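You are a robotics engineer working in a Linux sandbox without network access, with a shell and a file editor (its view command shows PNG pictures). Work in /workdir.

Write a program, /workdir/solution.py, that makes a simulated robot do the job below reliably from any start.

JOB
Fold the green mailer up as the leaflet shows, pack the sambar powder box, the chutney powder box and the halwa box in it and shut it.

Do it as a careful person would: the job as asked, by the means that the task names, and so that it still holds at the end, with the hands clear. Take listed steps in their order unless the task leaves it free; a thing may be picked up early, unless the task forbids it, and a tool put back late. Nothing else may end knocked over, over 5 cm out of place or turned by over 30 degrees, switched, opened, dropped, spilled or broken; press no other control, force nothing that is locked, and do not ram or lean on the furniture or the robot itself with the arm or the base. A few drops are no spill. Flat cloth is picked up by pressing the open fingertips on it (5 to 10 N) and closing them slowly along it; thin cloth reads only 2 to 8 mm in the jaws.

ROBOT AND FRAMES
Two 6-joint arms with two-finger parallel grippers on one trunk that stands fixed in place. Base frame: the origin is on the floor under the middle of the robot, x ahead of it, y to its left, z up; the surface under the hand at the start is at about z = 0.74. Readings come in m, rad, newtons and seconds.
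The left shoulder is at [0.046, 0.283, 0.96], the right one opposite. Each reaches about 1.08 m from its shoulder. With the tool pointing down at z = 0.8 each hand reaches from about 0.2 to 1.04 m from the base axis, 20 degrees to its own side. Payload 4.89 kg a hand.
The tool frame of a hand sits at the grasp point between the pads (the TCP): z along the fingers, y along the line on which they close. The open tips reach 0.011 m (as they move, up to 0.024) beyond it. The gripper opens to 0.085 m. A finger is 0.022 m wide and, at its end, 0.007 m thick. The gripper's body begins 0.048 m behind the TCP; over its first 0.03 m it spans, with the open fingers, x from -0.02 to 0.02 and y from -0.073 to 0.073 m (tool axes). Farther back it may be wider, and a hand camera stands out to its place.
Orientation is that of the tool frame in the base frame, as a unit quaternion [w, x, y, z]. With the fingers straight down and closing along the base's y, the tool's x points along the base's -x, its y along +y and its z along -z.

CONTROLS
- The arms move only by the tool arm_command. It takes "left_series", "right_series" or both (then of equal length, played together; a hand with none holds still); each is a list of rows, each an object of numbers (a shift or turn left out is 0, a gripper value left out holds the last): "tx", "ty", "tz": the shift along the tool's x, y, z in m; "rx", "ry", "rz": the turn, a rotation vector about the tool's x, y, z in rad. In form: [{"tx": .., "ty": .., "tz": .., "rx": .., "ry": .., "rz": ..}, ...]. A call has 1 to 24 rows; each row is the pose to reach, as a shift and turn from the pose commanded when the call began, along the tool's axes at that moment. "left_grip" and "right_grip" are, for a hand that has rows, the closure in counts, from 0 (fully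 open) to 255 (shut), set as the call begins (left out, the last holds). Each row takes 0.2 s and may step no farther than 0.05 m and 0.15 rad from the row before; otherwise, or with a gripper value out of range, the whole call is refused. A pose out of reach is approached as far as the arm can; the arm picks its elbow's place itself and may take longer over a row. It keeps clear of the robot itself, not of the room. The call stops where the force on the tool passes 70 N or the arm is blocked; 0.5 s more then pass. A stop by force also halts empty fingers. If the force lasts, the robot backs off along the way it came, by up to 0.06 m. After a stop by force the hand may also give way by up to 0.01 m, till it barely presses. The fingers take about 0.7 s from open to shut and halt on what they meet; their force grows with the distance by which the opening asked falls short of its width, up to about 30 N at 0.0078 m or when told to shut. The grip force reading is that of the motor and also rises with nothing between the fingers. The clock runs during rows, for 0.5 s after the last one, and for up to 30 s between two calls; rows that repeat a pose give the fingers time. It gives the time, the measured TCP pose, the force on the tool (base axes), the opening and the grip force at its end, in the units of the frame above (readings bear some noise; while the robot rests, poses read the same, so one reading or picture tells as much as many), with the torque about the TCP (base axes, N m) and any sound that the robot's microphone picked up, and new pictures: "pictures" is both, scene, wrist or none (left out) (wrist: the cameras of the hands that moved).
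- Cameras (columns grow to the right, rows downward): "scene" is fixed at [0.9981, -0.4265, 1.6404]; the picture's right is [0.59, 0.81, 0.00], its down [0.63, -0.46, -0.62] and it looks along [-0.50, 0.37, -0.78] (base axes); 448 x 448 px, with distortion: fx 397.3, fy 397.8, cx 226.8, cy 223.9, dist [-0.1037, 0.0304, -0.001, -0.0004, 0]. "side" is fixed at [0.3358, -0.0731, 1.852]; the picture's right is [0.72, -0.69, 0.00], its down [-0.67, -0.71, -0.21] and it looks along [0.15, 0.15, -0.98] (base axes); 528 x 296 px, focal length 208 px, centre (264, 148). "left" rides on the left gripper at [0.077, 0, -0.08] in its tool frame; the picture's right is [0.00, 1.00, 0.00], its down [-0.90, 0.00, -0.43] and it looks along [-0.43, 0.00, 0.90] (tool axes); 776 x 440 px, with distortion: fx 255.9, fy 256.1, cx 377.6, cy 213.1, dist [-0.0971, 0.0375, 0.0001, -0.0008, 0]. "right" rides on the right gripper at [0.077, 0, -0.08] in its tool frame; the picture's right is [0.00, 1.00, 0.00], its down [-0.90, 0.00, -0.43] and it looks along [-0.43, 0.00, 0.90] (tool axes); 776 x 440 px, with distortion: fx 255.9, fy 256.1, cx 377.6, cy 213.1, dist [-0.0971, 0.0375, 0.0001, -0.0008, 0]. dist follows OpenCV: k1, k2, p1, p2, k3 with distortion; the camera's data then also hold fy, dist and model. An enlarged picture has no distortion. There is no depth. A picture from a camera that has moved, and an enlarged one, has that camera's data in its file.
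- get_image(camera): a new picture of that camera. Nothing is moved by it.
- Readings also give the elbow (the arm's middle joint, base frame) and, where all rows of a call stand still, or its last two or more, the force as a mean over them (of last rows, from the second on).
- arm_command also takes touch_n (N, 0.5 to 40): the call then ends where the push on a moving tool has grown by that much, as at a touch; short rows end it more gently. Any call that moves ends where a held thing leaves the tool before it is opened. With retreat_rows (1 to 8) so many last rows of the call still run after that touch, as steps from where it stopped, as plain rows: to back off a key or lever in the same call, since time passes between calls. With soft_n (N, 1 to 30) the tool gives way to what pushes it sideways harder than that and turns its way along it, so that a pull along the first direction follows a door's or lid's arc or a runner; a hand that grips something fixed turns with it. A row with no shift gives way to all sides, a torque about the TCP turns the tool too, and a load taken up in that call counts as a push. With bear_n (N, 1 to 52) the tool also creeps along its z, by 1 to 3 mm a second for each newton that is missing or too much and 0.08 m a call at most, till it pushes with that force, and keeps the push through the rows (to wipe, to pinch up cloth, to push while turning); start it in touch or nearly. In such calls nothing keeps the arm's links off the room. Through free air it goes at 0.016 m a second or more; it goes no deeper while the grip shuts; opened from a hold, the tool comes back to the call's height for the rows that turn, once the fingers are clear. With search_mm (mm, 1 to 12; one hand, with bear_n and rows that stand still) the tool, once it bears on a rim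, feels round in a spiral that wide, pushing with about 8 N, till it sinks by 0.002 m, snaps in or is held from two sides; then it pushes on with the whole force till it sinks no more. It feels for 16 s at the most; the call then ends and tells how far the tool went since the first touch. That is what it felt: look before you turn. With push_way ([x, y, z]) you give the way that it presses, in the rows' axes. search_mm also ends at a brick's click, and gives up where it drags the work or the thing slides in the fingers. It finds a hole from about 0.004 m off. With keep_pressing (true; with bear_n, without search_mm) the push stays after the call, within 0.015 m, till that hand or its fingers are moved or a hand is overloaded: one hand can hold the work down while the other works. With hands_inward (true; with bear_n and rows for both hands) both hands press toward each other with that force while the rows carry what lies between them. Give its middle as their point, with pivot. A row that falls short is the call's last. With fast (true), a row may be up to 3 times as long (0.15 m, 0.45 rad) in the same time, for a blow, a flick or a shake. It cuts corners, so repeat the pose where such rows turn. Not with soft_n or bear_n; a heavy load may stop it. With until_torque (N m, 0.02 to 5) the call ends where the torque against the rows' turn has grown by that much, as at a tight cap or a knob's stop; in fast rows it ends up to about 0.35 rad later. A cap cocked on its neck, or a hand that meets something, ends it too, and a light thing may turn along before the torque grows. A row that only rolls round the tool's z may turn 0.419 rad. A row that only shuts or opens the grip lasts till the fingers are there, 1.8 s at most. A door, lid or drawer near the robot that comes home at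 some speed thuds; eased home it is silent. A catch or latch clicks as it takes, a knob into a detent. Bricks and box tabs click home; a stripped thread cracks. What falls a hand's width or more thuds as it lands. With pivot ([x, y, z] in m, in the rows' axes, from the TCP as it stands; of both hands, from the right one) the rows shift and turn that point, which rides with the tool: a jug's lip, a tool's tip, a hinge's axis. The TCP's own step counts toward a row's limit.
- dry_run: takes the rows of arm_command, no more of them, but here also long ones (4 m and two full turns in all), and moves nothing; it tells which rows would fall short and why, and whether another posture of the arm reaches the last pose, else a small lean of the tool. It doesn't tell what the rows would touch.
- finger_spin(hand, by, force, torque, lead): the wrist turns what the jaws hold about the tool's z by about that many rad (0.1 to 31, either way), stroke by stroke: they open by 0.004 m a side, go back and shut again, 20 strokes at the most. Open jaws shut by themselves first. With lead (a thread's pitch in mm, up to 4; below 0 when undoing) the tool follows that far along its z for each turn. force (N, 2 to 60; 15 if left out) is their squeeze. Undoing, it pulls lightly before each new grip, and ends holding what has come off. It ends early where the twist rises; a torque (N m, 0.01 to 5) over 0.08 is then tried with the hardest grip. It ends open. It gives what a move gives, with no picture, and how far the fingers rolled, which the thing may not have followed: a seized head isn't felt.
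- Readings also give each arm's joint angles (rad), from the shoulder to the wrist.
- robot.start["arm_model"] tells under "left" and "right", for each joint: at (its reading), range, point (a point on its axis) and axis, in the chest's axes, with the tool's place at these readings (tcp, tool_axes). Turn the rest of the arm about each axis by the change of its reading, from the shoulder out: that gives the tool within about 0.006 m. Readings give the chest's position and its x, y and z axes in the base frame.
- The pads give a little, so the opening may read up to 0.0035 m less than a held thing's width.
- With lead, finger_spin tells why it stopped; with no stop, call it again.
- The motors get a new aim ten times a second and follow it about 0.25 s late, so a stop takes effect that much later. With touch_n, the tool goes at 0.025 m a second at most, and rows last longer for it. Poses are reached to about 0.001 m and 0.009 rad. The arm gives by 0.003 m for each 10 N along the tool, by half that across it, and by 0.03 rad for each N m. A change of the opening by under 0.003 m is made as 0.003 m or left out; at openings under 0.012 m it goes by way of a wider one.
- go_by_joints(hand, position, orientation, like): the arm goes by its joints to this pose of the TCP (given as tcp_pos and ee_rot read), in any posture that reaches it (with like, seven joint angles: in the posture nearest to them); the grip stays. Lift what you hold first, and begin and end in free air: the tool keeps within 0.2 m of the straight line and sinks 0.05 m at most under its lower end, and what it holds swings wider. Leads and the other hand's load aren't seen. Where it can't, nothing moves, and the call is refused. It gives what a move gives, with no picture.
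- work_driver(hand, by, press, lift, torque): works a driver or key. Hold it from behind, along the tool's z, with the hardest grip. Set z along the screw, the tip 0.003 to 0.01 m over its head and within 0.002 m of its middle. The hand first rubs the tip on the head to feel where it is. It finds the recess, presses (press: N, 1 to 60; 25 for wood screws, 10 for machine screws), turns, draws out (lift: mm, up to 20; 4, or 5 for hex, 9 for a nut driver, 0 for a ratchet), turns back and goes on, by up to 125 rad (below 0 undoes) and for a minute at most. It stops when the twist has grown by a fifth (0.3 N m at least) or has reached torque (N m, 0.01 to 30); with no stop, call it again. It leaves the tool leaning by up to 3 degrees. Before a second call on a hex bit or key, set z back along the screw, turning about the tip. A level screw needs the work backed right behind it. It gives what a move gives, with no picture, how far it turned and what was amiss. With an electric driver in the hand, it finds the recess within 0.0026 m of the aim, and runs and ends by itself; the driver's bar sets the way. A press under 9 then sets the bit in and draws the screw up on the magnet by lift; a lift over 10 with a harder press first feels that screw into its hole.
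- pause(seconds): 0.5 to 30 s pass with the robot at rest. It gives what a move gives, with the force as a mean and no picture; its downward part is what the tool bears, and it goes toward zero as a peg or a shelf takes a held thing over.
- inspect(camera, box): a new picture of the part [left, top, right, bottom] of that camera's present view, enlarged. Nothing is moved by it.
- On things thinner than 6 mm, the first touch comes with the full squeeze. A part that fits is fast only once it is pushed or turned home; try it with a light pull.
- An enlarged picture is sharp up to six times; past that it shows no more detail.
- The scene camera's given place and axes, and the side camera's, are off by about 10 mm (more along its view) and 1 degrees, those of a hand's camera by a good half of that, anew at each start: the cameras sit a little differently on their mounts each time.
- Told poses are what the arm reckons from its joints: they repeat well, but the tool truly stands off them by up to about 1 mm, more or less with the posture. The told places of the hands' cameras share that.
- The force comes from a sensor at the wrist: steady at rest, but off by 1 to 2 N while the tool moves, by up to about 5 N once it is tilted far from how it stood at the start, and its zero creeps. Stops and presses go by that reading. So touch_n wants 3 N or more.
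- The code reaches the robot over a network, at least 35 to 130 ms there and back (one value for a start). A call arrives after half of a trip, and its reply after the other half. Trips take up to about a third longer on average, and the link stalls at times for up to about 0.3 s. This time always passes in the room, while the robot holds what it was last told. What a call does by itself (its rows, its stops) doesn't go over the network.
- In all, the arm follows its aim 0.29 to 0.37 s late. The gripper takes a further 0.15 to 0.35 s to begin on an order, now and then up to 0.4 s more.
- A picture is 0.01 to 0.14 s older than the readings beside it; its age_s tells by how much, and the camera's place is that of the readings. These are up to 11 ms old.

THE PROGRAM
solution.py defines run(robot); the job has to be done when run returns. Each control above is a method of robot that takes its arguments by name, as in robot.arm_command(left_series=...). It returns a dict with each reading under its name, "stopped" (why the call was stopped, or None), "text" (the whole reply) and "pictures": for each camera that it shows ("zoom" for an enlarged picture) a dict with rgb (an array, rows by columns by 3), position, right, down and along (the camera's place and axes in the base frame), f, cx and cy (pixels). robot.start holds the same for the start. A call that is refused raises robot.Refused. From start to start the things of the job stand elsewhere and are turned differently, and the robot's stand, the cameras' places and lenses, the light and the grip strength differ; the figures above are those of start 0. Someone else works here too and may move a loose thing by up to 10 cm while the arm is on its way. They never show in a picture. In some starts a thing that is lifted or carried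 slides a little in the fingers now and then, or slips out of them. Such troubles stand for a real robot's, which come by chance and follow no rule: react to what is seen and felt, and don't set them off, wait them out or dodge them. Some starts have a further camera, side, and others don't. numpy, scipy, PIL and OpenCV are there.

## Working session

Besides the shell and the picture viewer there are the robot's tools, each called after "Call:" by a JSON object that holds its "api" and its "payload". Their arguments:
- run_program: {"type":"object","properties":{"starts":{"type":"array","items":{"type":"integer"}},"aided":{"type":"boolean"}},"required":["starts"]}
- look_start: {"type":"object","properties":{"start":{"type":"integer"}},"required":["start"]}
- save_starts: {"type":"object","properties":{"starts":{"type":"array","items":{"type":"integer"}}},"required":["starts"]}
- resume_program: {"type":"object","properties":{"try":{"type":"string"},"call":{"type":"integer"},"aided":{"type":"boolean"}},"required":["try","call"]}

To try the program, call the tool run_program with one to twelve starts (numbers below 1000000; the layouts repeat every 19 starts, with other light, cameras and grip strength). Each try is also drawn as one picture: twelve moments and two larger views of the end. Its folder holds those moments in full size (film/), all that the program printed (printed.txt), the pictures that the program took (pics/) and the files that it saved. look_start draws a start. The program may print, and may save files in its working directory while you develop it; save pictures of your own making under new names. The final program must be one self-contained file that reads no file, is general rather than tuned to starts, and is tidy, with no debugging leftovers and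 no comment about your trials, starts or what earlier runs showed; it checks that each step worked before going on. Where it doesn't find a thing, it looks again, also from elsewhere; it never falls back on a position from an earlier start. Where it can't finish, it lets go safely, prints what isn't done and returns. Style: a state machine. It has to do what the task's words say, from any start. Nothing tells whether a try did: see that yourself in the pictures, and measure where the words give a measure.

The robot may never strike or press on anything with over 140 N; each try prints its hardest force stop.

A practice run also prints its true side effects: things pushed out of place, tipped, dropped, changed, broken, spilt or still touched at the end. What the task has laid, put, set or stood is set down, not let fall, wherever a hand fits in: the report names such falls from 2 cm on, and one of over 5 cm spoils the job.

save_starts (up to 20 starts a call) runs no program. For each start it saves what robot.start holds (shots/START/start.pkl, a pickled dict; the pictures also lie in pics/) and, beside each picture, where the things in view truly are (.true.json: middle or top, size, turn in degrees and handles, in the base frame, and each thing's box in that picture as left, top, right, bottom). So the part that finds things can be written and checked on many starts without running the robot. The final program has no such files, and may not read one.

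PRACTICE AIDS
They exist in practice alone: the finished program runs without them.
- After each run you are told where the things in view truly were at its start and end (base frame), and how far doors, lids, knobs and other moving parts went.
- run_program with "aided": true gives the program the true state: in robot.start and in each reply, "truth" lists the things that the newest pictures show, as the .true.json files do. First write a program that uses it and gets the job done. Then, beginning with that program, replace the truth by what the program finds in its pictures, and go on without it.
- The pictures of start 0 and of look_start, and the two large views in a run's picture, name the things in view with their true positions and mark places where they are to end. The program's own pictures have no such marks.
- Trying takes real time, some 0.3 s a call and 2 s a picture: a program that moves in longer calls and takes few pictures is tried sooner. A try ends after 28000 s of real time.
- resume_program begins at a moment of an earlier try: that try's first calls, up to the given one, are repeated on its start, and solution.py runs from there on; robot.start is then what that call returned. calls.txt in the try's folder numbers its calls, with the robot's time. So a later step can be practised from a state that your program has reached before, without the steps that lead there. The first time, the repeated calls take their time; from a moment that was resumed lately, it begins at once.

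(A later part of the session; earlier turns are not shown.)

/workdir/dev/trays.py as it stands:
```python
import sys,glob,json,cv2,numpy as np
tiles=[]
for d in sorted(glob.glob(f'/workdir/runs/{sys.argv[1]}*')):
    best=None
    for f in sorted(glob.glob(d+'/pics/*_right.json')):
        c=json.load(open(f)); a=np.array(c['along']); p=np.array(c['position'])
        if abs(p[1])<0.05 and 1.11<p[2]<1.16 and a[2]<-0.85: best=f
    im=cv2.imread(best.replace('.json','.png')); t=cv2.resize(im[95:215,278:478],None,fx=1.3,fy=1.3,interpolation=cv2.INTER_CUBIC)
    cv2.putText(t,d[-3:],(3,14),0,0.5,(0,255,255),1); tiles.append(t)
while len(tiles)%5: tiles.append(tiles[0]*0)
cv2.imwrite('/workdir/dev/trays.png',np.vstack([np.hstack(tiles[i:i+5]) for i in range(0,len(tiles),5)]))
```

View /workdir/dev/trays.png

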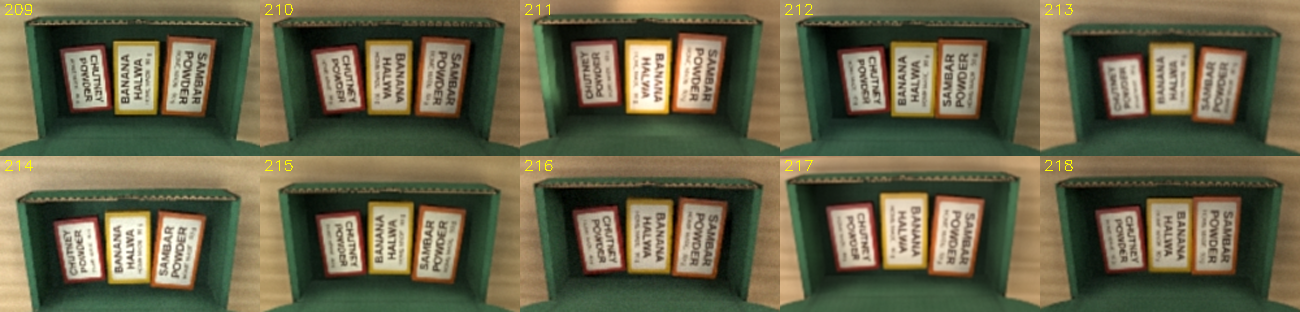

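Call:
{"api": "run_program", "payload": {"starts": [219,220,221,222,223,224,225,226,227]}}

```text
start 219: the program ran to its end; ended at 734 s after 370 calls; force stops 0; side effects: none; picture: runs/063_start219/film.png
truly, at the start (base frame, m): green mailer middle [0.492, 0.144, 0.741], turned -88.0 degrees; sambar powder box middle [0.459, 0.501, 0.75], turned -159.0 degrees; green mailer inside top [0.496, 0.145, 0.743], turned -88.0 degrees; chutney powder box middle [0.816, 0.436, 0.75], turned -60.0 degrees; halwa box middle [0.51, -0.128, 0.75], turned -172.0 degrees; green mailer right back ear middle [0.588, 0.016, 0.741], turned to 0.0 degrees (shut 90.0, open 0.0); green mailer right wall top middle [0.499, -0.03, 0.741], turned to 0.0 degrees (shut 90.0, open 0.0); green mailer right inner wall middle [0.5, -0.065, 0.741], turned to 0.0 degrees (shut 90.0, open 0.0); green mailer right outer wall middle [0.497, 0.005, 0.741], turned to -0.0 degrees (shut 90.0, open 0.0); green mailer left inner wall middle [0.484, 0.353, 0.741], turned to 0.0 degrees (shut 90.0, open 0.0); green mailer right lid wing middle [0.68, 0.031, 0.741], turned to 0.0 degrees (shut 90.0, open 0.0); green mailer right front ear middle [0.406, 0.009, 0.741], turned to -0.0 degrees (shut 90.0, open 0.0); green mailer left wall top middle [0.485, 0.319, 0.741], turned to 0.0 degrees (shut 90.0, open 0.0); green mailer back wall middle [0.584, 0.148, 0.741], turned to -0.0 degrees (shut 90.0, open 0.0); green mailer left outer wall middle [0.486, 0.284, 0.741], turned to -0.0 degrees (shut 90.0, open 0.0); green mailer lid middle [0.674, 0.152, 0.741], turned to -0.0 degrees (shut 90.0, open 0.0)
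truly, at the end (base frame, m): green mailer middle [0.465, 0.0, 0.741], turned -90.0 degrees; sambar powder box middle [0.466, 0.054, 0.753], turned -179.0 degrees; green mailer inside top [0.469, 0.0, 0.743], turned -90.0 degrees; chutney powder box middle [0.479, -0.054, 0.753], turned 8.0 degrees; halwa box middle [0.463, 0.003, 0.753], turned -180.0 degrees; green mailer right wall top middle [0.466, -0.105, 0.804], turned to 92.2 degrees (shut 90.0, open 0.0); green mailer left wall top middle [0.464, 0.106, 0.804], turned to 93.7 degrees (shut 90.0, open 0.0); green mailer right front ear middle [0.432, -0.105, 0.772], turned to 89.5 degrees (shut 90.0, open 0.0); green mailer left front ear middle [0.43, 0.105, 0.772], turned to 89.5 degrees (shut 90.0, open 0.0); green mailer right lid wing middle [0.466, -0.094, 0.779], turned to 95.9 degrees (shut 90.0, open 0.0); green mailer left lid wing middle [0.465, 0.095, 0.779], turned to 96.1 degrees (shut 90.0, open 0.0); green mailer lid middle [0.465, 0.0, 0.802], turned to 91.0 degrees (shut 90.0, open 0.0); green mailer right outer wall middle [0.466, -0.108, 0.773], turned to 89.6 degrees (shut 90.0, open 0.0); green mailer left outer wall middle [0.464, 0.109, 0.773], turned to 89.6 degrees (shut 90.0, open 0.0); green mailer right inner wall middle [0.466, -0.101, 0.773], turned to 87.1 degrees (shut 90.0, open 0.0); green mailer left inner wall middle [0.464, 0.102, 0.773], turned to 85.6 degrees (shut 90.0, open 0.0)
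truly, parts that move: green mailer right back ear turns from 90 (shut) to 0 (open) degrees: 0 at the start, -12.1 to 151.4 on the way, 89.5 at the end; green mailer right wall top turns from 90 (shut) to 0 (open) degrees: 0 at the start, -0.1 to 94.3 on the way, 92.2 at the end; green mailer right inner wall turns from 90 (shut) to 0 (open) degrees: 0 at the start, 0 to 110.4 on the way, 87.1 at the end; green mailer right outer wall turns from 90 (shut) to 0 (open) degrees: -0 at the start, -0 to 90.4 on the way, 89.6 at the end; green mailer left inner wall turns from 90 (shut) to 0 (open) degrees: 0 at the start, 0 to 110.3 on the way, 85.6 at the end; green mailer right lid wing turns from 90 (shut) to 0 (open) degrees: 0 at the start, 0 to 162.8 on the way, 95.9 at the end; green mailer right front ear turns from 90 (shut) to 0 (open) degrees: -0 at the start, -23.7 to 155.6 on the way, 89.5 at the end; green mailer left wall top turns from 90 (shut) to 0 (open) degrees: 0 at the start, -0.2 to 99.5 on the way, 93.7 at the end
The mailer is folded, packed and shut.

start 220: the program ran to its end; ended at 770 s after 415 calls; force stops 0; side effects: none; picture: runs/063_start220/film.png
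truly, at the start (base frame, m): green mailer middle [0.469, -0.035, 0.741], turned -119.0 degrees; sambar powder box middle [0.523, 0.263, 0.75], turned -150.0 degrees; green mailer inside top [0.473, -0.037, 0.743], turned -119.0 degrees; chutney powder box middle [0.542, 0.384, 0.75], turned -135.0 degrees; halwa box middle [0.469, -0.32, 0.75], turned 118.0 degrees; green mailer left inner wall middle [0.571, 0.147, 0.741], turned to 0.0 degrees (shut 90.0, open 0.0); green mailer lid middle [0.628, -0.125, 0.741], turned to -0.0 degrees (shut 90.0, open 0.0); green mailer right lid wing middle [0.57, -0.23, 0.741], turned to 0.0 degrees (shut 90.0, open 0.0); green mailer tuck flap middle [0.704, -0.167, 0.741], turned to -0.0 degrees (shut 90.0, open 0.0); green mailer left wall top middle [0.555, 0.117, 0.741], turned to 0.0 degrees (shut 90.0, open 0.0); green mailer back wall middle [0.549, -0.08, 0.741], turned to -0.0 degrees (shut 90.0, open 0.0); green mailer right back ear middle [0.484, -0.195, 0.741], turned to 0.0 degrees (shut 90.0, open 0.0); green mailer left front ear middle [0.455, 0.124, 0.741], turned to -0.0 degrees (shut 90.0, open 0.0); green mailer left outer wall middle [0.538, 0.087, 0.741], turned to -0.0 degrees (shut 90.0, open 0.0); green mailer left lid wing middle [0.688, -0.02, 0.741], turned to 0.0 degrees (shut 90.0, open 0.0); green mailer left back ear middle [0.613, 0.035, 0.741], turned to 0.0 degrees (shut 90.0, open 0.0)
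truly, at the end (base frame, m): green mailer middle [0.463, 0.001, 0.741], turned -91.0 degrees; sambar powder box middle [0.474, 0.058, 0.753], turned 173.0 degrees; green mailer inside top [0.467, 0.001, 0.743], turned -91.0 degrees; chutney powder box middle [0.465, -0.057, 0.753], turned -177.0 degrees; halwa box middle [0.465, 0.001, 0.753], turned -1.0 degrees; green mailer right wall top middle [0.46, -0.104, 0.804], turned to 92.9 degrees (shut 90.0, open 0.0); green mailer left wall top middle [0.465, 0.106, 0.804], turned to 93.2 degrees (shut 90.0, open 0.0); green mailer right front ear middle [0.426, -0.103, 0.772], turned to 89.5 degrees (shut 90.0, open 0.0); green mailer left front ear middle [0.431, 0.107, 0.772], turned to 89.5 degrees (shut 90.0, open 0.0); green mailer right lid wing middle [0.461, -0.094, 0.779], turned to 94.7 degrees (shut 90.0, open 0.0); green mailer left lid wing middle [0.465, 0.095, 0.779], turned to 96.9 degrees (shut 90.0, open 0.0); green mailer right outer wall middle [0.46, -0.108, 0.773], turned to 89.6 degrees (shut 90.0, open 0.0); green mailer right inner wall middle [0.46, -0.1, 0.773], turned to 86.4 degrees (shut 90.0, open 0.0); green mailer left outer wall middle [0.465, 0.109, 0.773], turned to 89.6 degrees (shut 90.0, open 0.0); green mailer lid middle [0.463, 0.001, 0.802], turned to 91.1 degrees (shut 90.0, open 0.0); green mailer left inner wall middle [0.465, 0.102, 0.773], turned to 86.2 degrees (shut 90.0, open 0.0)
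truly, parts that move: green mailer left inner wall turns from 90 (shut) to 0 (open) degrees: 0 at the start, 0 to 109.5 on the way, 86.2 at the end; green mailer lid turns from 90 (shut) to 0 (open) degrees: -0 at the start, -0.7 to 91.1 on the way, 91.1 at the end; green mailer right lid wing turns from 90 (shut) to 0 (open) degrees: 0 at the start, 0 to 161 on the way, 94.7 at the end; green mailer tuck flap turns from 90 (shut) to 0 (open) degrees: -0 at the start, -0 to 109.4 on the way, 88.5 at the end; green mailer left wall top turns from 90 (shut) to 0 (open) degrees: 0 at the start, -0.1 to 99.5 on the way, 93.2 at the end; green mailer back wall turns from 90 (shut) to 0 (open) degrees: -0 at the start, -0.1 to 148.5 on the way, 91.1 at the end; green mailer right back ear turns from 90 (shut) to 0 (open) degrees: 0 at the start, -12.2 to 147 on the way, 89.5 at the end; green mailer left front ear turns from 90 (shut) to 0 (open) degrees: -0 at the start, -21.5 to 150.9 on the way, 89.5 at the end
The mailer is folded, packed and shut.

start 221: the program ran to its end; ended at 744 s after 371 calls; force stops 0; side effects: none; picture: runs/063_start221/film.png
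truly, at the start (base frame, m): green mailer middle [0.638, 0.081, 0.741], turned 64.0 degrees; sambar powder box middle [0.443, 0.381, 0.75], turned -127.0 degrees; green mailer inside top [0.635, 0.082, 0.743], turned 64.0 degrees; chutney powder box middle [0.589, 0.394, 0.75], turned -47.0 degrees; halwa box middle [0.593, -0.393, 0.75], turned -55.0 degrees; green mailer right lid wing middle [0.525, 0.269, 0.741], turned to 0.0 degrees (shut 90.0, open 0.0); green mailer right back ear middle [0.614, 0.239, 0.741], turned to 0.0 degrees (shut 90.0, open 0.0); green mailer right inner wall middle [0.729, 0.269, 0.741], turned to 0.0 degrees (shut 90.0, open 0.0); green mailer right wall top middle [0.714, 0.238, 0.741], turned to 0.0 degrees (shut 90.0, open 0.0); green mailer left inner wall middle [0.547, -0.108, 0.741], turned to 0.0 degrees (shut 90.0, open 0.0); green mailer left wall top middle [0.562, -0.077, 0.741], turned to 0.0 degrees (shut 90.0, open 0.0); green mailer left front ear middle [0.663, -0.078, 0.741], turned to -0.0 degrees (shut 90.0, open 0.0); green mailer left outer wall middle [0.577, -0.045, 0.741], turned to -0.0 degrees (shut 90.0, open 0.0); green mailer right outer wall middle [0.699, 0.207, 0.741], turned to -0.0 degrees (shut 90.0, open 0.0); green mailer left back ear middle [0.499, 0.001, 0.741], turned to 0.0 degrees (shut 90.0, open 0.0); green mailer lid middle [0.474, 0.16, 0.741], turned to -0.0 degrees (shut 90.0, open 0.0)
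truly, at the end (base frame, m): green mailer middle [0.464, 0.002, 0.741], turned -91.0 degrees; sambar powder box middle [0.472, 0.06, 0.753], turned 175.0 degrees; green mailer inside top [0.468, 0.002, 0.743], turned -91.0 degrees; chutney powder box middle [0.468, -0.054, 0.753], turned 3.0 degrees; halwa box middle [0.468, 0.002, 0.753], turned 0.0 degrees; green mailer left wall top middle [0.466, 0.107, 0.804], turned to 93.1 degrees (shut 90.0, open 0.0); green mailer right wall top middle [0.463, -0.103, 0.804], turned to 92.6 degrees (shut 90.0, open 0.0); green mailer left front ear middle [0.432, 0.108, 0.772], turned to 89.5 degrees (shut 90.0, open 0.0); green mailer left lid wing middle [0.466, 0.097, 0.779], turned to 96.3 degrees (shut 90.0, open 0.0); green mailer right front ear middle [0.429, -0.103, 0.772], turned to 89.5 degrees (shut 90.0, open 0.0); green mailer right lid wing middle [0.463, -0.093, 0.779], turned to 94.6 degrees (shut 90.0, open 0.0); green mailer left outer wall middle [0.466, 0.111, 0.773], turned to 89.6 degrees (shut 90.0, open 0.0); green mailer lid middle [0.465, 0.002, 0.802], turned to 91.2 degrees (shut 90.0, open 0.0); green mailer left inner wall middle [0.466, 0.104, 0.773], turned to 86.2 degrees (shut 90.0, open 0.0); green mailer right outer wall middle [0.463, -0.106, 0.773], turned to 89.6 degrees (shut 90.0, open 0.0); green mailer right inner wall middle [0.463, -0.099, 0.773], turned to 86.7 degrees (shut 90.0, open 0.0)
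truly, parts that move: green mailer right lid wing turns from 90 (shut) to 0 (open) degrees: 0 at the start, 0 to 160.8 on the way, 94.6 at the end; green mailer right back ear turns from 90 (shut) to 0 (open) degrees: 0 at the start, -12.1 to 147.9 on the way, 89.5 at the end; green mailer right inner wall turns from 90 (shut) to 0 (open) degrees: 0 at the start, 0 to 110.9 on the way, 86.7 at the end; green mailer right wall top turns from 90 (shut) to 0 (open) degrees: 0 at the start, -0.2 to 94.6 on the way, 92.6 at the end; green mailer left inner wall turns from 90 (shut) to 0 (open) degrees: 0 at the start, 0 to 108.8 on the way, 86.2 at the end; green mailer left wall top turns from 90 (shut) to 0 (open) degrees: 0 at the start, -0.2 to 99.4 on the way, 93.1 at the end; green mailer left front ear turns from 90 (shut) to 0 (open) degrees: -0 at the start, -23.3 to 154.4 on the way, 89.5 at the end; green mailer left outer wall turns from 90 (shut) to 0 (open) degrees: -0 at the start, -0.1 to 90.4 on the way, 89.6 at the end
The mailer is folded, packed and shut.

start 222: the program ran to its end; ended at 797 s after 421 calls; force stops 0; side effects: none; picture: runs/063_start222/film.png
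truly, at the start (base frame, m): green mailer middle [0.546, -0.017, 0.741], turned 33.0 degrees; sambar powder box middle [0.59, 0.386, 0.75], turned -8.0 degrees; green mailer inside top [0.544, -0.013, 0.743], turned 33.0 degrees; chutney powder box middle [0.553, 0.526, 0.75], turned 19.0 degrees; halwa box middle [0.576, -0.349, 0.75], turned -179.0 degrees; green mailer front wall middle [0.596, -0.094, 0.741], turned to 0.0 degrees (shut 90.0, open 0.0); green mailer right front ear middle [0.706, -0.022, 0.741], turned to -0.0 degrees (shut 90.0, open 0.0); green mailer left front ear middle [0.484, -0.164, 0.741], turned to -0.0 degrees (shut 90.0, open 0.0); green mailer right outer wall middle [0.664, 0.059, 0.741], turned to -0.0 degrees (shut 90.0, open 0.0); green mailer left outer wall middle [0.428, -0.092, 0.741], turned to -0.0 degrees (shut 90.0, open 0.0); green mailer right wall top middle [0.693, 0.077, 0.741], turned to 0.0 degrees (shut 90.0, open 0.0); green mailer left wall top middle [0.399, -0.111, 0.741], turned to -0.0 degrees (shut 90.0, open 0.0); green mailer back wall middle [0.496, 0.061, 0.741], turned to -0.0 degrees (shut 90.0, open 0.0); green mailer right inner wall middle [0.722, 0.096, 0.741], turned to 0.0 degrees (shut 90.0, open 0.0); green mailer left inner wall middle [0.37, -0.129, 0.741], turned to -0.0 degrees (shut 90.0, open 0.0); green mailer right lid wing middle [0.549, 0.203, 0.741], turned to 0.0 degrees (shut 90.0, open 0.0)
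truly, at the end (base frame, m): green mailer middle [0.464, 0.003, 0.741], turned -90.0 degrees; sambar powder box middle [0.467, 0.056, 0.753], turned 1.0 degrees; green mailer inside top [0.468, 0.003, 0.743], turned -90.0 degrees; chutney powder box middle [0.471, -0.053, 0.753], turned 6.0 degrees; halwa box middle [0.464, 0.003, 0.753], turned -179.0 degrees; green mailer right wall top middle [0.465, -0.102, 0.804], turned to 92.7 degrees (shut 90.0, open 0.0); green mailer left wall top middle [0.464, 0.108, 0.804], turned to 93.4 degrees (shut 90.0, open 0.0); green mailer right front ear middle [0.431, -0.102, 0.772], turned to 89.5 degrees (shut 90.0, open 0.0); green mailer left front ear middle [0.43, 0.108, 0.772], turned to 89.5 degrees (shut 90.0, open 0.0); green mailer right lid wing middle [0.465, -0.092, 0.779], turned to 95.7 degrees (shut 90.0, open 0.0); green mailer left lid wing middle [0.464, 0.098, 0.779], turned to 96.1 degrees (shut 90.0, open 0.0); green mailer right outer wall middle [0.465, -0.106, 0.773], turned to 89.6 degrees (shut 90.0, open 0.0); green mailer left outer wall middle [0.464, 0.112, 0.773], turned to 89.6 degrees (shut 90.0, open 0.0); green mailer right inner wall middle [0.465, -0.098, 0.773], turned to 86.7 degrees (shut 90.0, open 0.0); green mailer lid middle [0.465, 0.003, 0.802], turned to 91.1 degrees (shut 90.0, open 0.0); green mailer left inner wall middle [0.464, 0.104, 0.773], turned to 85.9 degrees (shut 90.0, open 0.0)
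truly, parts that move: green mailer front wall turns from 90 (shut) to 0 (open) degrees: 0 at the start, 0 to 144.7 on the way, 89.3 at the end; green mailer right front ear turns from 90 (shut) to 0 (open) degrees: -0 at the start, -22.9 to 154.2 on the way, 89.5 at the end; green mailer left front ear turns from 90 (shut) to 0 (open) degrees: -0 at the start, -22.9 to 148.6 on the way, 89.5 at the end; green mailer right outer wall turns from 90 (shut) to 0 (open) degrees: -0 at the start, -0 to 90.4 on the way, 89.6 at the end; green mailer left outer wall turns from 90 (shut) to 0 (open) degrees: -0 at the start, -0.1 to 90.3 on the way, 89.6 at the end; green mailer right wall top turns from 90 (shut) to 0 (open) degrees: 0 at the start, -0.2 to 94.6 on the way, 92.7 at the end; green mailer left wall top turns from 90 (shut) to 0 (open) degrees: -0 at the start, -0.1 to 99.5 on the way, 93.4 at the end; green mailer back wall turns from 90 (shut) to 0 (open) degrees: -0 at the start, -0.1 to 148.2 on the way, 91.1 at the end
While packing the boxes: the sambar box does not sit right in the fingers
The mailer is folded, packed and shut.

start 223: the program ran to its end; ended at 759 s after 353 calls; force stops 0; side effects: parcel front is still touched; picture: runs/063_start223/film.png
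truly, at the start (base frame, m): green mailer middle [0.414, -0.079, 0.741], turned -83.0 degrees; sambar powder box middle [0.382, 0.271, 0.75], turned 118.0 degrees; green mailer inside top [0.418, -0.078, 0.743], turned -83.0 degrees; chutney powder box middle [0.63, 0.188, 0.75], turned 42.0 degrees; halwa box middle [0.382, -0.38, 0.75], turned -105.0 degrees; green mailer right inner wall middle [0.44, -0.286, 0.741], turned to 0.0 degrees (shut 90.0, open 0.0); green mailer right wall top middle [0.436, -0.252, 0.741], turned to 0.0 degrees (shut 90.0, open 0.0); green mailer right back ear middle [0.521, -0.199, 0.741], turned to 0.0 degrees (shut 90.0, open 0.0); green mailer right outer wall middle [0.432, -0.218, 0.741], turned to -0.0 degrees (shut 90.0, open 0.0); green mailer right lid wing middle [0.611, -0.176, 0.741], turned to 0.0 degrees (shut 90.0, open 0.0); green mailer left lid wing middle [0.582, 0.063, 0.741], turned to 0.0 degrees (shut 90.0, open 0.0); green mailer left back ear middle [0.488, 0.063, 0.741], turned to 0.0 degrees (shut 90.0, open 0.0); green mailer right front ear middle [0.341, -0.221, 0.741], turned to -0.0 degrees (shut 90.0, open 0.0); green mailer left inner wall middle [0.389, 0.129, 0.741], turned to 0.0 degrees (shut 90.0, open 0.0); green mailer left wall top middle [0.393, 0.095, 0.741], turned to 0.0 degrees (shut 90.0, open 0.0); green mailer left outer wall middle [0.397, 0.06, 0.741], turned to -0.0 degrees (shut 90.0, open 0.0)
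truly, at the end (base frame, m): green mailer middle [0.513, 0.046, 0.977], turned -35.0 degrees; sambar powder box middle [0.438, 0.406, 0.75], turned 180.0 degrees; green mailer inside top [0.516, 0.049, 0.976], turned -35.0 degrees; chutney powder box middle [0.627, 0.405, 0.75], turned 0.0 degrees; halwa box middle [0.382, -0.38, 0.75], turned -105.0 degrees; green mailer left front ear middle [0.407, 0.101, 1.026], turned to 88.2 degrees (shut 90.0, open 0.0); green mailer front wall middle [0.476, 0.02, 1.049], turned to 45.9 degrees (shut 90.0, open 0.0); green mailer left outer wall middle [0.401, 0.125, 0.948], turned to -0.4 degrees (shut 90.0, open 0.0); green mailer left back ear middle [0.465, 0.155, 0.95], turned to 88.5 degrees (shut 90.0, open 0.0); green mailer right front ear middle [0.579, -0.058, 1.075], turned to -8.8 degrees (shut 90.0, open 0.0); green mailer left wall top middle [0.373, 0.145, 0.941], turned to 0.5 degrees (shut 90.0, open 0.0); green mailer back wall middle [0.56, 0.102, 0.948], turned to 66.7 degrees (shut 90.0, open 0.0); green mailer left inner wall middle [0.346, 0.164, 0.934], turned to 0.1 degrees (shut 90.0, open 0.0); green mailer right outer wall middle [0.625, -0.033, 1.006], turned to -0.3 degrees (shut 90.0, open 0.0); green mailer right back ear middle [0.634, 0.036, 0.994], turned to 87.3 degrees (shut 90.0, open 0.0); green mailer lid middle [0.601, 0.174, 0.985], turned to 3.4 degrees (shut 90.0, open 0.0)
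truly, parts that move: green mailer right inner wall turns from 90 (shut) to 0 (open) degrees: 0 at the start, 0 to 0.3 on the way, 0.1 at the end; green mailer right wall top turns from 90 (shut) to 0 (open) degrees: 0 at the start, -0.2 to 0 on the way, -0 at the end; green mailer right back ear turns from 90 (shut) to 0 (open) degrees: 0 at the start, -13 to 150.7 on the way, 87.3 at the end; green mailer right outer wall turns from 90 (shut) to 0 (open) degrees: -0 at the start, -0.3 to 0.2 on the way, -0.3 at the end; green mailer right lid wing turns from 90 (shut) to 0 (open) degrees: 0 at the start, 0 to 0.3 on the way, 0.2 at the end; green mailer left lid wing turns from 90 (shut) to 0 (open) degrees: 0 at the start, 0 to 0.4 on the way, 0.4 at the end; green mailer left back ear turns from 90 (shut) to 0 (open) degrees: 0 at the start, -30.7 to 152.6 on the way, 88.5 at the end; green mailer right front ear turns from 90 (shut) to 0 (open) degrees: -0 at the start, -22.3 to 150.8 on the way, -8.8 at the end
While setting the boxes aside: the chutney box is no longer held
While rolling the side walls: a pose is out of reach
While rolling the side walls: the mailer does not look as it should
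While rolling the side walls: the mailer does not look as it should
While rolling the side walls: the mailer does not look as it should
While rolling the side walls: the mailer does not look as it should
While rolling the side walls: the mailer does not look as it should
While rolling the side walls: the mailer does not look as it should
While rolling the side walls: the mailer does not look as it should
Not done: rolling the side walls, packing the boxes, folding the lid's wings, shutting the lid

start 224: the program ran to its end; ended at 756 s after 394 calls; force stops 0; side effects: none; picture: runs/063_start224/film.png
truly, at the start (base frame, m): green mailer middle [0.486, 0.089, 0.741], turned -71.0 degrees; sambar powder box middle [0.585, 0.365, 0.75], turned 172.0 degrees; green mailer inside top [0.49, 0.09, 0.743], turned -71.0 degrees; chutney powder box middle [0.383, 0.418, 0.75], turned 94.0 degrees; halwa box middle [0.582, -0.239, 0.75], turned -10.0 degrees; green mailer right inner wall middle [0.556, -0.108, 0.741], turned to 0.0 degrees (shut 90.0, open 0.0); green mailer right wall top middle [0.544, -0.076, 0.741], turned to 0.0 degrees (shut 90.0, open 0.0); green mailer right outer wall middle [0.533, -0.043, 0.741], turned to -0.0 degrees (shut 90.0, open 0.0); green mailer right back ear middle [0.616, -0.005, 0.741], turned to 0.0 degrees (shut 90.0, open 0.0); green mailer right front ear middle [0.445, -0.066, 0.741], turned to -0.0 degrees (shut 90.0, open 0.0); green mailer right lid wing middle [0.699, 0.036, 0.741], turned to 0.0 degrees (shut 90.0, open 0.0); green mailer back wall middle [0.573, 0.12, 0.741], turned to -0.0 degrees (shut 90.0, open 0.0); green mailer left lid wing middle [0.619, 0.263, 0.741], turned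 to 0.0 degrees (shut 90.0, open 0.0); green mailer lid middle [0.658, 0.15, 0.741], turned to -0.0 degrees (shut 90.0, open 0.0); green mailer left back ear middle [0.528, 0.243, 0.741], turned to 0.0 degrees (shut 90.0, open 0.0); green mailer front wall middle [0.4, 0.058, 0.741], turned to 0.0 degrees (shut 90.0, open 0.0)
truly, at the end (base frame, m): green mailer middle [0.462, 0.003, 0.741], turned -91.0 degrees; green mailer inside top [0.466, 0.003, 0.743], turned -91.0 degrees; halwa box middle [0.463, 0.002, 0.753], turned -1.0 degrees; green mailer right wall top middle [0.461, -0.102, 0.804], turned to 92.9 degrees (shut 90.0, open 0.0); green mailer left wall top middle [0.463, 0.108, 0.804], turned to 93.4 degrees (shut 90.0, open 0.0); green mailer left front ear middle [0.429, 0.109, 0.772], turned to 89.5 degrees (shut 90.0, open 0.0); green mailer right front ear middle [0.427, -0.102, 0.772], turned to 89.5 degrees (shut 90.0, open 0.0); green mailer left lid wing middle [0.463, 0.098, 0.779], turned to 95.0 degrees (shut 90.0, open 0.0); green mailer right lid wing middle [0.461, -0.092, 0.779], turned to 93.8 degrees (shut 90.0, open 0.0); green mailer right outer wall middle [0.461, -0.105, 0.773], turned to 89.6 degrees (shut 90.0, open 0.0); green mailer left outer wall middle [0.463, 0.112, 0.773], turned to 89.6 degrees (shut 90.0, open 0.0); green mailer lid middle [0.462, 0.003, 0.802], turned to 91.1 degrees (shut 90.0, open 0.0); green mailer left inner wall middle [0.462, 0.104, 0.773], turned to 85.9 degrees (shut 90.0, open 0.0); green mailer right inner wall middle [0.461, -0.098, 0.773], turned to 86.5 degrees (shut 90.0, open 0.0); green mailer right back ear middle [0.493, -0.102, 0.771], turned to 89.5 degrees (shut 90.0, open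 0.0); green mailer left back ear middle [0.495, 0.108, 0.771], turned to 89.5 degrees (shut 90.0, open 0.0)
truly, parts that move: green mailer right inner wall turns from 90 (shut) to 0 (open) degrees: 0 at the start, 0 to 110.1 on the way, 86.5 at the end; green mailer right wall top turns from 90 (shut) to 0 (open) degrees: 0 at the start, -0.1 to 94.7 on the way, 92.9 at the end; green mailer right outer wall turns from 90 (shut) to 0 (open) degrees: -0 at the start, -0 to 90.3 on the way, 89.6 at the end; green mailer right back ear turns from 90 (shut) to 0 (open) degrees: 0 at the start, -11.9 to 146 on the way, 89.5 at the end; green mailer right front ear turns from 90 (shut) to 0 (open) degrees: -0 at the start, -21.2 to 150.8 on the way, 89.5 at the end; green mailer right lid wing turns from 90 (shut) to 0 (open) degrees: 0 at the start, 0 to 159.6 on the way, 93.8 at the end; green mailer back wall turns from 90 (shut) to 0 (open) degrees: -0 at the start, -0.1 to 148.2 on the way, 91.2 at the end; green mailer left lid wing turns from 90 (shut) to 0 (open) degrees: 0 at the start, 0 to 161.5 on the way, 95 at the end
The mailer is folded, packed and shut.

start 225: the program ran to its end; ended at 812 s after 435 calls; force stops 0; side effects: none; picture: runs/063_start225/film.png
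truly, at the start (base frame, m): green mailer middle [0.53, -0.145, 0.741], turned -121.0 degrees; sambar powder box middle [0.437, 0.364, 0.75], turned -3.0 degrees; green mailer inside top [0.533, -0.147, 0.743], turned -121.0 degrees; chutney powder box middle [0.763, 0.124, 0.75], turned -99.0 degrees; halwa box middle [0.561, -0.398, 0.75], turned 87.0 degrees; green mailer right outer wall middle [0.457, -0.264, 0.741], turned to 0.0 degrees (shut 90.0, open 0.0); green mailer right back ear middle [0.539, -0.305, 0.741], turned to 0.0 degrees (shut 90.0, open 0.0); green mailer right wall top middle [0.439, -0.294, 0.741], turned to 0.0 degrees (shut 90.0, open 0.0); green mailer right inner wall middle [0.421, -0.323, 0.741], turned to 0.0 degrees (shut 90.0, open 0.0); green mailer back wall middle [0.609, -0.193, 0.741], turned to -0.0 degrees (shut 90.0, open 0.0); green mailer right front ear middle [0.384, -0.21, 0.741], turned to -0.0 degrees (shut 90.0, open 0.0); green mailer right lid wing middle [0.624, -0.343, 0.741], turned to 0.0 degrees (shut 90.0, open 0.0); green mailer front wall middle [0.452, -0.097, 0.741], turned to 0.0 degrees (shut 90.0, open 0.0); green mailer lid middle [0.686, -0.24, 0.741], turned to -0.0 degrees (shut 90.0, open 0.0); green mailer left inner wall middle [0.639, 0.033, 0.741], turned to 0.0 degrees (shut 90.0, open 0.0); green mailer left back ear middle [0.676, -0.08, 0.741], turned to 0.0 degrees (shut 90.0, open 0.0)
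truly, at the end (base frame, m): green mailer middle [0.463, 0.003, 0.741], turned -90.0 degrees; sambar powder box middle [0.468, 0.062, 0.753], turned -3.0 degrees; green mailer inside top [0.467, 0.003, 0.743], turned -90.0 degrees; chutney powder box middle [0.471, -0.054, 0.753], turned 6.0 degrees; halwa box middle [0.463, 0.003, 0.753], turned 0.0 degrees; green mailer right wall top middle [0.462, -0.102, 0.804], turned to 93.0 degrees (shut 90.0, open 0.0); green mailer left wall top middle [0.463, 0.108, 0.804], turned to 92.9 degrees (shut 90.0, open 0.0); green mailer right front ear middle [0.428, -0.102, 0.772], turned to 89.5 degrees (shut 90.0, open 0.0); green mailer right lid wing middle [0.463, -0.092, 0.779], turned to 93.9 degrees (shut 90.0, open 0.0); green mailer left front ear middle [0.43, 0.109, 0.772], turned to 89.5 degrees (shut 90.0, open 0.0); green mailer left lid wing middle [0.464, 0.098, 0.779], turned to 95.4 degrees (shut 90.0, open 0.0); green mailer right outer wall middle [0.462, -0.105, 0.773], turned to 89.6 degrees (shut 90.0, open 0.0); green mailer right inner wall middle [0.462, -0.098, 0.773], turned to 86.4 degrees (shut 90.0, open 0.0); green mailer left outer wall middle [0.463, 0.112, 0.773], turned to 89.6 degrees (shut 90.0, open 0.0); green mailer lid middle [0.463, 0.003, 0.802], turned to 91.1 degrees (shut 90.0, open 0.0); green mailer left inner wall middle [0.463, 0.105, 0.773], turned to 86.5 degrees (shut 90.0, open 0.0)
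truly, parts that move: green mailer right outer wall turns from 90 (shut) to 0 (open) degrees: 0 at the start, -0.1 to 90.3 on the way, 89.6 at the end; green mailer right back ear turns from 90 (shut) to 0 (open) degrees: 0 at the start, -11.8 to 148.9 on the way, 89.5 at the end; green mailer right wall top turns from 90 (shut) to 0 (open) degrees: 0 at the start, -0.2 to 94.7 on the way, 93 at the end; green mailer right inner wall turns from 90 (shut) to 0 (open) degrees: 0 at the start, 0 to 109.4 on the way, 86.4 at the end; green mailer back wall turns from 90 (shut) to 0 (open) degrees: -0 at the start, -0.1 to 148.2 on the way, 91.2 at the end; green mailer right front ear turns from 90 (shut) to 0 (open) degrees: -0 at the start, -25.3 to 154.3 on the way, 89.5 at the end; green mailer right lid wing turns from 90 (shut) to 0 (open) degrees: 0 at the start, 0 to 160.3 on the way, 93.9 at the end; green mailer front wall turns from 90 (shut) to 0 (open) degrees: 0 at the start, 0 to 145.6 on the way, 89.2 at the end
While setting the boxes aside: the chutney box is no longer held
The mailer is folded, packed and shut.

start 226: the program ran to its end; ended at 953 s after 511 calls; force stops 0; side effects: none; picture: runs/063_start226/film.png
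truly, at the start (base frame, m): green mailer middle [0.593, -0.047, 0.741], turned 124.0 degrees; sambar powder box middle [0.659, 0.189, 0.75], turned -135.0 degrees; green mailer inside top [0.59, -0.049, 0.743], turned 124.0 degrees; chutney powder box middle [0.606, 0.363, 0.75], turned -152.0 degrees; halwa box middle [0.372, -0.308, 0.75], turned 4.0 degrees; green mailer left back ear middle [0.591, -0.207, 0.741], turned to 0.0 degrees (shut 90.0, open 0.0); green mailer left outer wall middle [0.671, -0.164, 0.741], turned to -0.0 degrees (shut 90.0, open 0.0); green mailer left wall top middle [0.69, -0.193, 0.741], turned to 0.0 degrees (shut 90.0, open 0.0); green mailer left lid wing middle [0.507, -0.248, 0.741], turned to 0.0 degrees (shut 90.0, open 0.0); green mailer back wall middle [0.517, -0.098, 0.741], turned to -0.0 degrees (shut 90.0, open 0.0); green mailer left inner wall middle [0.709, -0.221, 0.741], turned to 0.0 degrees (shut 90.0, open 0.0); green mailer lid middle [0.441, -0.148, 0.741], turned to -0.0 degrees (shut 90.0, open 0.0); green mailer left front ear middle [0.742, -0.107, 0.741], turned to -0.0 degrees (shut 90.0, open 0.0); green mailer front wall middle [0.67, 0.004, 0.741], turned to 0.0 degrees (shut 90.0, open 0.0); green mailer tuck flap middle [0.369, -0.196, 0.741], turned to -0.0 degrees (shut 90.0, open 0.0); green mailer right back ear middle [0.445, 0.013, 0.741], turned to 0.0 degrees (shut 90.0, open 0.0)
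truly, at the end (base frame, m): green mailer middle [0.472, 0.002, 0.741], turned -90.0 degrees; sambar powder box middle [0.479, 0.059, 0.753], turned 175.0 degrees; green mailer inside top [0.476, 0.002, 0.743], turned -90.0 degrees; chutney powder box middle [0.48, -0.055, 0.753], turned -175.0 degrees; halwa box middle [0.475, 0.002, 0.753], turned -1.0 degrees; green mailer right wall top middle [0.473, -0.104, 0.804], turned to 93.0 degrees (shut 90.0, open 0.0); green mailer left wall top middle [0.472, 0.107, 0.804], turned to 93.9 degrees (shut 90.0, open 0.0); green mailer right front ear middle [0.439, -0.104, 0.772], turned to 89.5 degrees (shut 90.0, open 0.0); green mailer left front ear middle [0.438, 0.107, 0.772], turned to 89.5 degrees (shut 90.0, open 0.0); green mailer right lid wing middle [0.473, -0.093, 0.779], turned to 94.6 degrees (shut 90.0, open 0.0); green mailer left lid wing middle [0.472, 0.096, 0.779], turned to 96.5 degrees (shut 90.0, open 0.0); green mailer left outer wall middle [0.472, 0.11, 0.773], turned to 89.6 degrees (shut 90.0, open 0.0); green mailer right outer wall middle [0.473, -0.107, 0.773], turned to 89.6 degrees (shut 90.0, open 0.0); green mailer right inner wall middle [0.473, -0.1, 0.773], turned to 86.3 degrees (shut 90.0, open 0.0); green mailer left inner wall middle [0.472, 0.103, 0.773], turned to 85.4 degrees (shut 90.0, open 0.0); green mailer lid middle [0.473, 0.002, 0.802], turned to 91.1 degrees (shut 90.0, open 0.0)
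truly, parts that move: green mailer left back ear turns from 90 (shut) to 0 (open) degrees: 0 at the start, -28 to 150.6 on the way, 89.5 at the end; green mailer left outer wall turns from 90 (shut) to 0 (open) degrees: -0 at the start, -0.1 to 90.3 on the way, 89.6 at the end; green mailer left wall top turns from 90 (shut) to 0 (open) degrees: 0 at the start, -0.2 to 99.5 on the way, 93.9 at the end; green mailer left lid wing turns from 90 (shut) to 0 (open) degrees: 0 at the start, 0 to 163.7 on the way, 96.5 at the end; green mailer back wall turns from 90 (shut) to 0 (open) degrees: -0 at the start, -0.1 to 148.2 on the way, 91.2 at the end; green mailer left inner wall turns from 90 (shut) to 0 (open) degrees: 0 at the start, 0 to 99 on the way, 85.4 at the end; green mailer lid turns from 90 (shut) to 0 (open) degrees: -0 at the start, -0.6 to 91.1 on the way, 91.1 at the end; green mailer left front ear turns from 90 (shut) to 0 (open) degrees: -0 at the start, -22 to 151.7 on the way, 89.5 at the end
While packing the boxes: the sambar box does not sit right in the fingers
While packing the boxes: the halwa box is no longer held
The mailer is folded, packed and shut.

start 227: the program ran to its end; ended at 818 s after 434 calls; force stops 0; side effects: none; picture: runs/063_start227/film.png
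truly, at the start (base frame, m): green mailer middle [0.619, -0.131, 0.741], turned 87.0 degrees; sambar powder box middle [0.484, 0.258, 0.75], turned -33.0 degrees; green mailer inside top [0.615, -0.131, 0.743], turned 87.0 degrees; chutney powder box middle [0.692, 0.187, 0.75], turned -113.0 degrees; halwa box middle [0.441, -0.497, 0.75], turned 172.0 degrees; green mailer left back ear middle [0.521, -0.257, 0.741], turned to 0.0 degrees (shut 90.0, open 0.0); green mailer left outer wall middle [0.611, -0.271, 0.741], turned to -0.0 degrees (shut 90.0, open 0.0); green mailer left wall top middle [0.609, -0.305, 0.741], turned to 0.0 degrees (shut 90.0, open 0.0); green mailer left inner wall middle [0.607, -0.34, 0.741], turned to 0.0 degrees (shut 90.0, open 0.0); green mailer left lid wing middle [0.43, -0.24, 0.741], turned to 0.0 degrees (shut 90.0, open 0.0); green mailer left front ear middle [0.702, -0.268, 0.741], turned to -0.0 degrees (shut 90.0, open 0.0); green mailer back wall middle [0.527, -0.125, 0.741], turned to -0.0 degrees (shut 90.0, open 0.0); green mailer lid middle [0.437, -0.12, 0.741], turned to -0.0 degrees (shut 90.0, open 0.0); green mailer front wall middle [0.711, -0.136, 0.741], turned to 0.0 degrees (shut 90.0, open 0.0); green mailer right inner wall middle [0.631, 0.078, 0.741], turned to 0.0 degrees (shut 90.0, open 0.0); green mailer right wall top middle [0.629, 0.044, 0.741], turned to 0.0 degrees (shut 90.0, open 0.0)
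truly, at the end (base frame, m): green mailer middle [0.462, 0.001, 0.741], turned -91.0 degrees; sambar powder box middle [0.468, 0.06, 0.753], turned -6.0 degrees; green mailer inside top [0.466, 0.001, 0.743], turned -91.0 degrees; chutney powder box middle [0.466, -0.056, 0.753], turned 3.0 degrees; halwa box middle [0.466, 0.001, 0.753], turned 179.0 degrees; green mailer right wall top middle [0.46, -0.104, 0.804], turned to 92.5 degrees (shut 90.0, open 0.0); green mailer left wall top middle [0.464, 0.107, 0.804], turned to 93.0 degrees (shut 90.0, open 0.0); green mailer left front ear middle [0.43, 0.107, 0.772], turned to 89.5 degrees (shut 90.0, open 0.0); green mailer right front ear middle [0.426, -0.103, 0.772], turned to 89.5 degrees (shut 90.0, open 0.0); green mailer right lid wing middle [0.461, -0.094, 0.779], turned to 94.2 degrees (shut 90.0, open 0.0); green mailer left lid wing middle [0.464, 0.096, 0.779], turned to 95.0 degrees (shut 90.0, open 0.0); green mailer right outer wall middle [0.46, -0.107, 0.773], turned to 89.6 degrees (shut 90.0, open 0.0); green mailer lid middle [0.462, 0.001, 0.802], turned to 91.1 degrees (shut 90.0, open 0.0); green mailer left outer wall middle [0.464, 0.11, 0.773], turned to 89.6 degrees (shut 90.0, open 0.0); green mailer right inner wall middle [0.46, -0.1, 0.773], turned to 86.9 degrees (shut 90.0, open 0.0); green mailer left inner wall middle [0.464, 0.103, 0.773], turned to 86.3 degrees (shut 90.0, open 0.0)
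truly, parts that move: green mailer left back ear turns from 90 (shut) to 0 (open) degrees: 0 at the start, -28.9 to 150.7 on the way, 89.5 at the end; green mailer left outer wall turns from 90 (shut) to 0 (open) degrees: -0 at the start, -0.1 to 90.4 on the way, 89.6 at the end; green mailer left wall top turns from 90 (shut) to 0 (open) degrees: 0 at the start, -0.1 to 99.4 on the way, 93 at the end; green mailer left inner wall turns from 90 (shut) to 0 (open) degrees: 0 at the start, 0 to 110 on the way, 86.3 at the end; green mailer left lid wing turns from 90 (shut) to 0 (open) degrees: 0 at the start, 0 to 161.6 on the way, 95 at the end; green mailer left front ear turns from 90 (shut) to 0 (open) degrees: -0 at the start, -24.8 to 154 on the way, 89.5 at the end; green mailer back wall turns from 90 (shut) to 0 (open) degrees: -0 at the start, -0.1 to 148.5 on the way, 91.2 at the end; green mailer lid turns from 90 (shut) to 0 (open) degrees: -0 at the start, -0.6 to 91.1 on the way, 91.1 at the end
The mailer is folded, packed and shut.
```

```bash
cd /workdir; python dev/trays.py 063; cmp solution.py dev/good_062.py && echo same
```

```text
sameTraceback (most recent call last):
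  File "/workdir/dev/trays.py", line 8, in <module>
    im=cv2.imread(best.replace('.json','.png')); t=cv2.resize(im[95:215,278:478],None,fx=1.3,fy=1.3,interpolation=cv2.INTER_CUBIC)
                  ^^^^^^^^^^^^
AttributeError: 'NoneType' object has no attribute 'replace'
```

View /workdir/dev/trays.png

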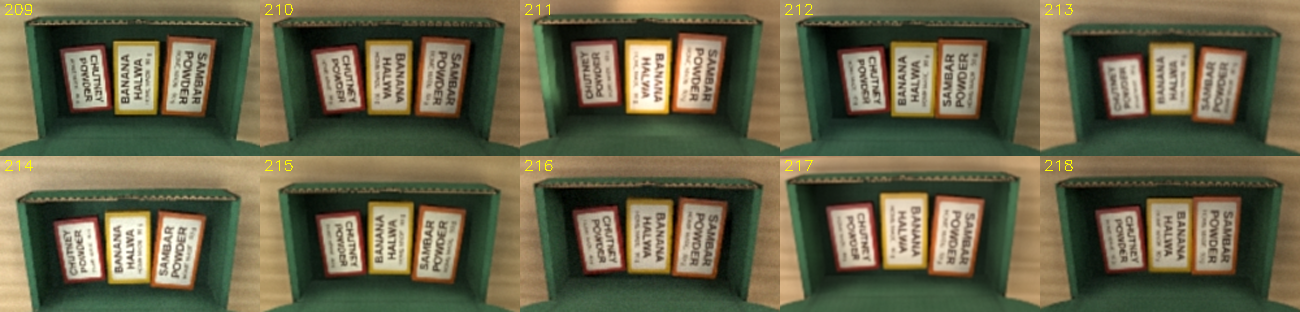

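```bash
cd /workdir && ls runs/063_start223 && cat runs/063_start223/printed.txt && wc -l runs/063_start223/calls.txt && ls runs/063_start223/pics | head -100
```

```text
calls.txt
film
film.png
pics
printed.txt
solution.py
While setting the boxes aside: the chutney box is no longer held
While rolling the side walls: a pose is out of reach
While rolling the side walls: the mailer does not look as it should
While rolling the side walls: the mailer does not look as it should
While rolling the side walls: the mailer does not look as it should
While rolling the side walls: the mailer does not look as it should
While rolling the side walls: the mailer does not look as it should
While rolling the side walls: the mailer does not look as it should
While rolling the side walls: the mailer does not look as it should
Not done: rolling the side walls, packing the boxes, folding the lid's wings, shutting the lid
353 runs/063_start223/calls.txt
000_left.json
000_left.png
000_right.json
000_right.png
000_scene.json
000_scene.png
000_side.json
000_side.png
003_left.json
003_left.png
004_right.json
004_right.png
008_left.json
008_left.png
009_right.json
009_right.png
013_left.json
013_left.png
014_right.json
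014_right.png
018_left.json
018_left.png
022_left.json
022_left.png
034_left.json
034_left.png
035_right.json
035_right.png
038_left.json
038_left.png
044_left.json
044_left.png
049_left.json
049_left.png
053_left.json
053_left.png
063_left.json
063_left.png
064_right.json
064_right.png
067_left.json
067_left.png
073_left.json
073_left.png
077_left.json
077_left.png
089_left.json
089_left.png
090_right.json
090_right.png
093_left.json
093_left.png
104_left.json
104_left.png
105_right.json
105_right.png
112_left.json
112_left.png
113_right.json
113_right.png
121_left.json
121_left.png
130_left.json
130_left.png
142_left.json
142_left.png
143_right.json
143_right.png
154_left.json
154_left.png
155_right.json
155_right.png
162_right.json
162_right.png
173_left.json
173_left.png
174_right.json
174_right.png
181_right.json
181_right.png
195_left.json
195_left.png
196_right.json
196_right.png
204_right.json
204_right.png
219_left.json
219_left.png
220_right.json
220_right.png
226_left.json
226_left.png
241_left.json
241_left.png
242_right.json
242_right.png
248_right.json
248_right.png
314_left.json
314_left.png
```

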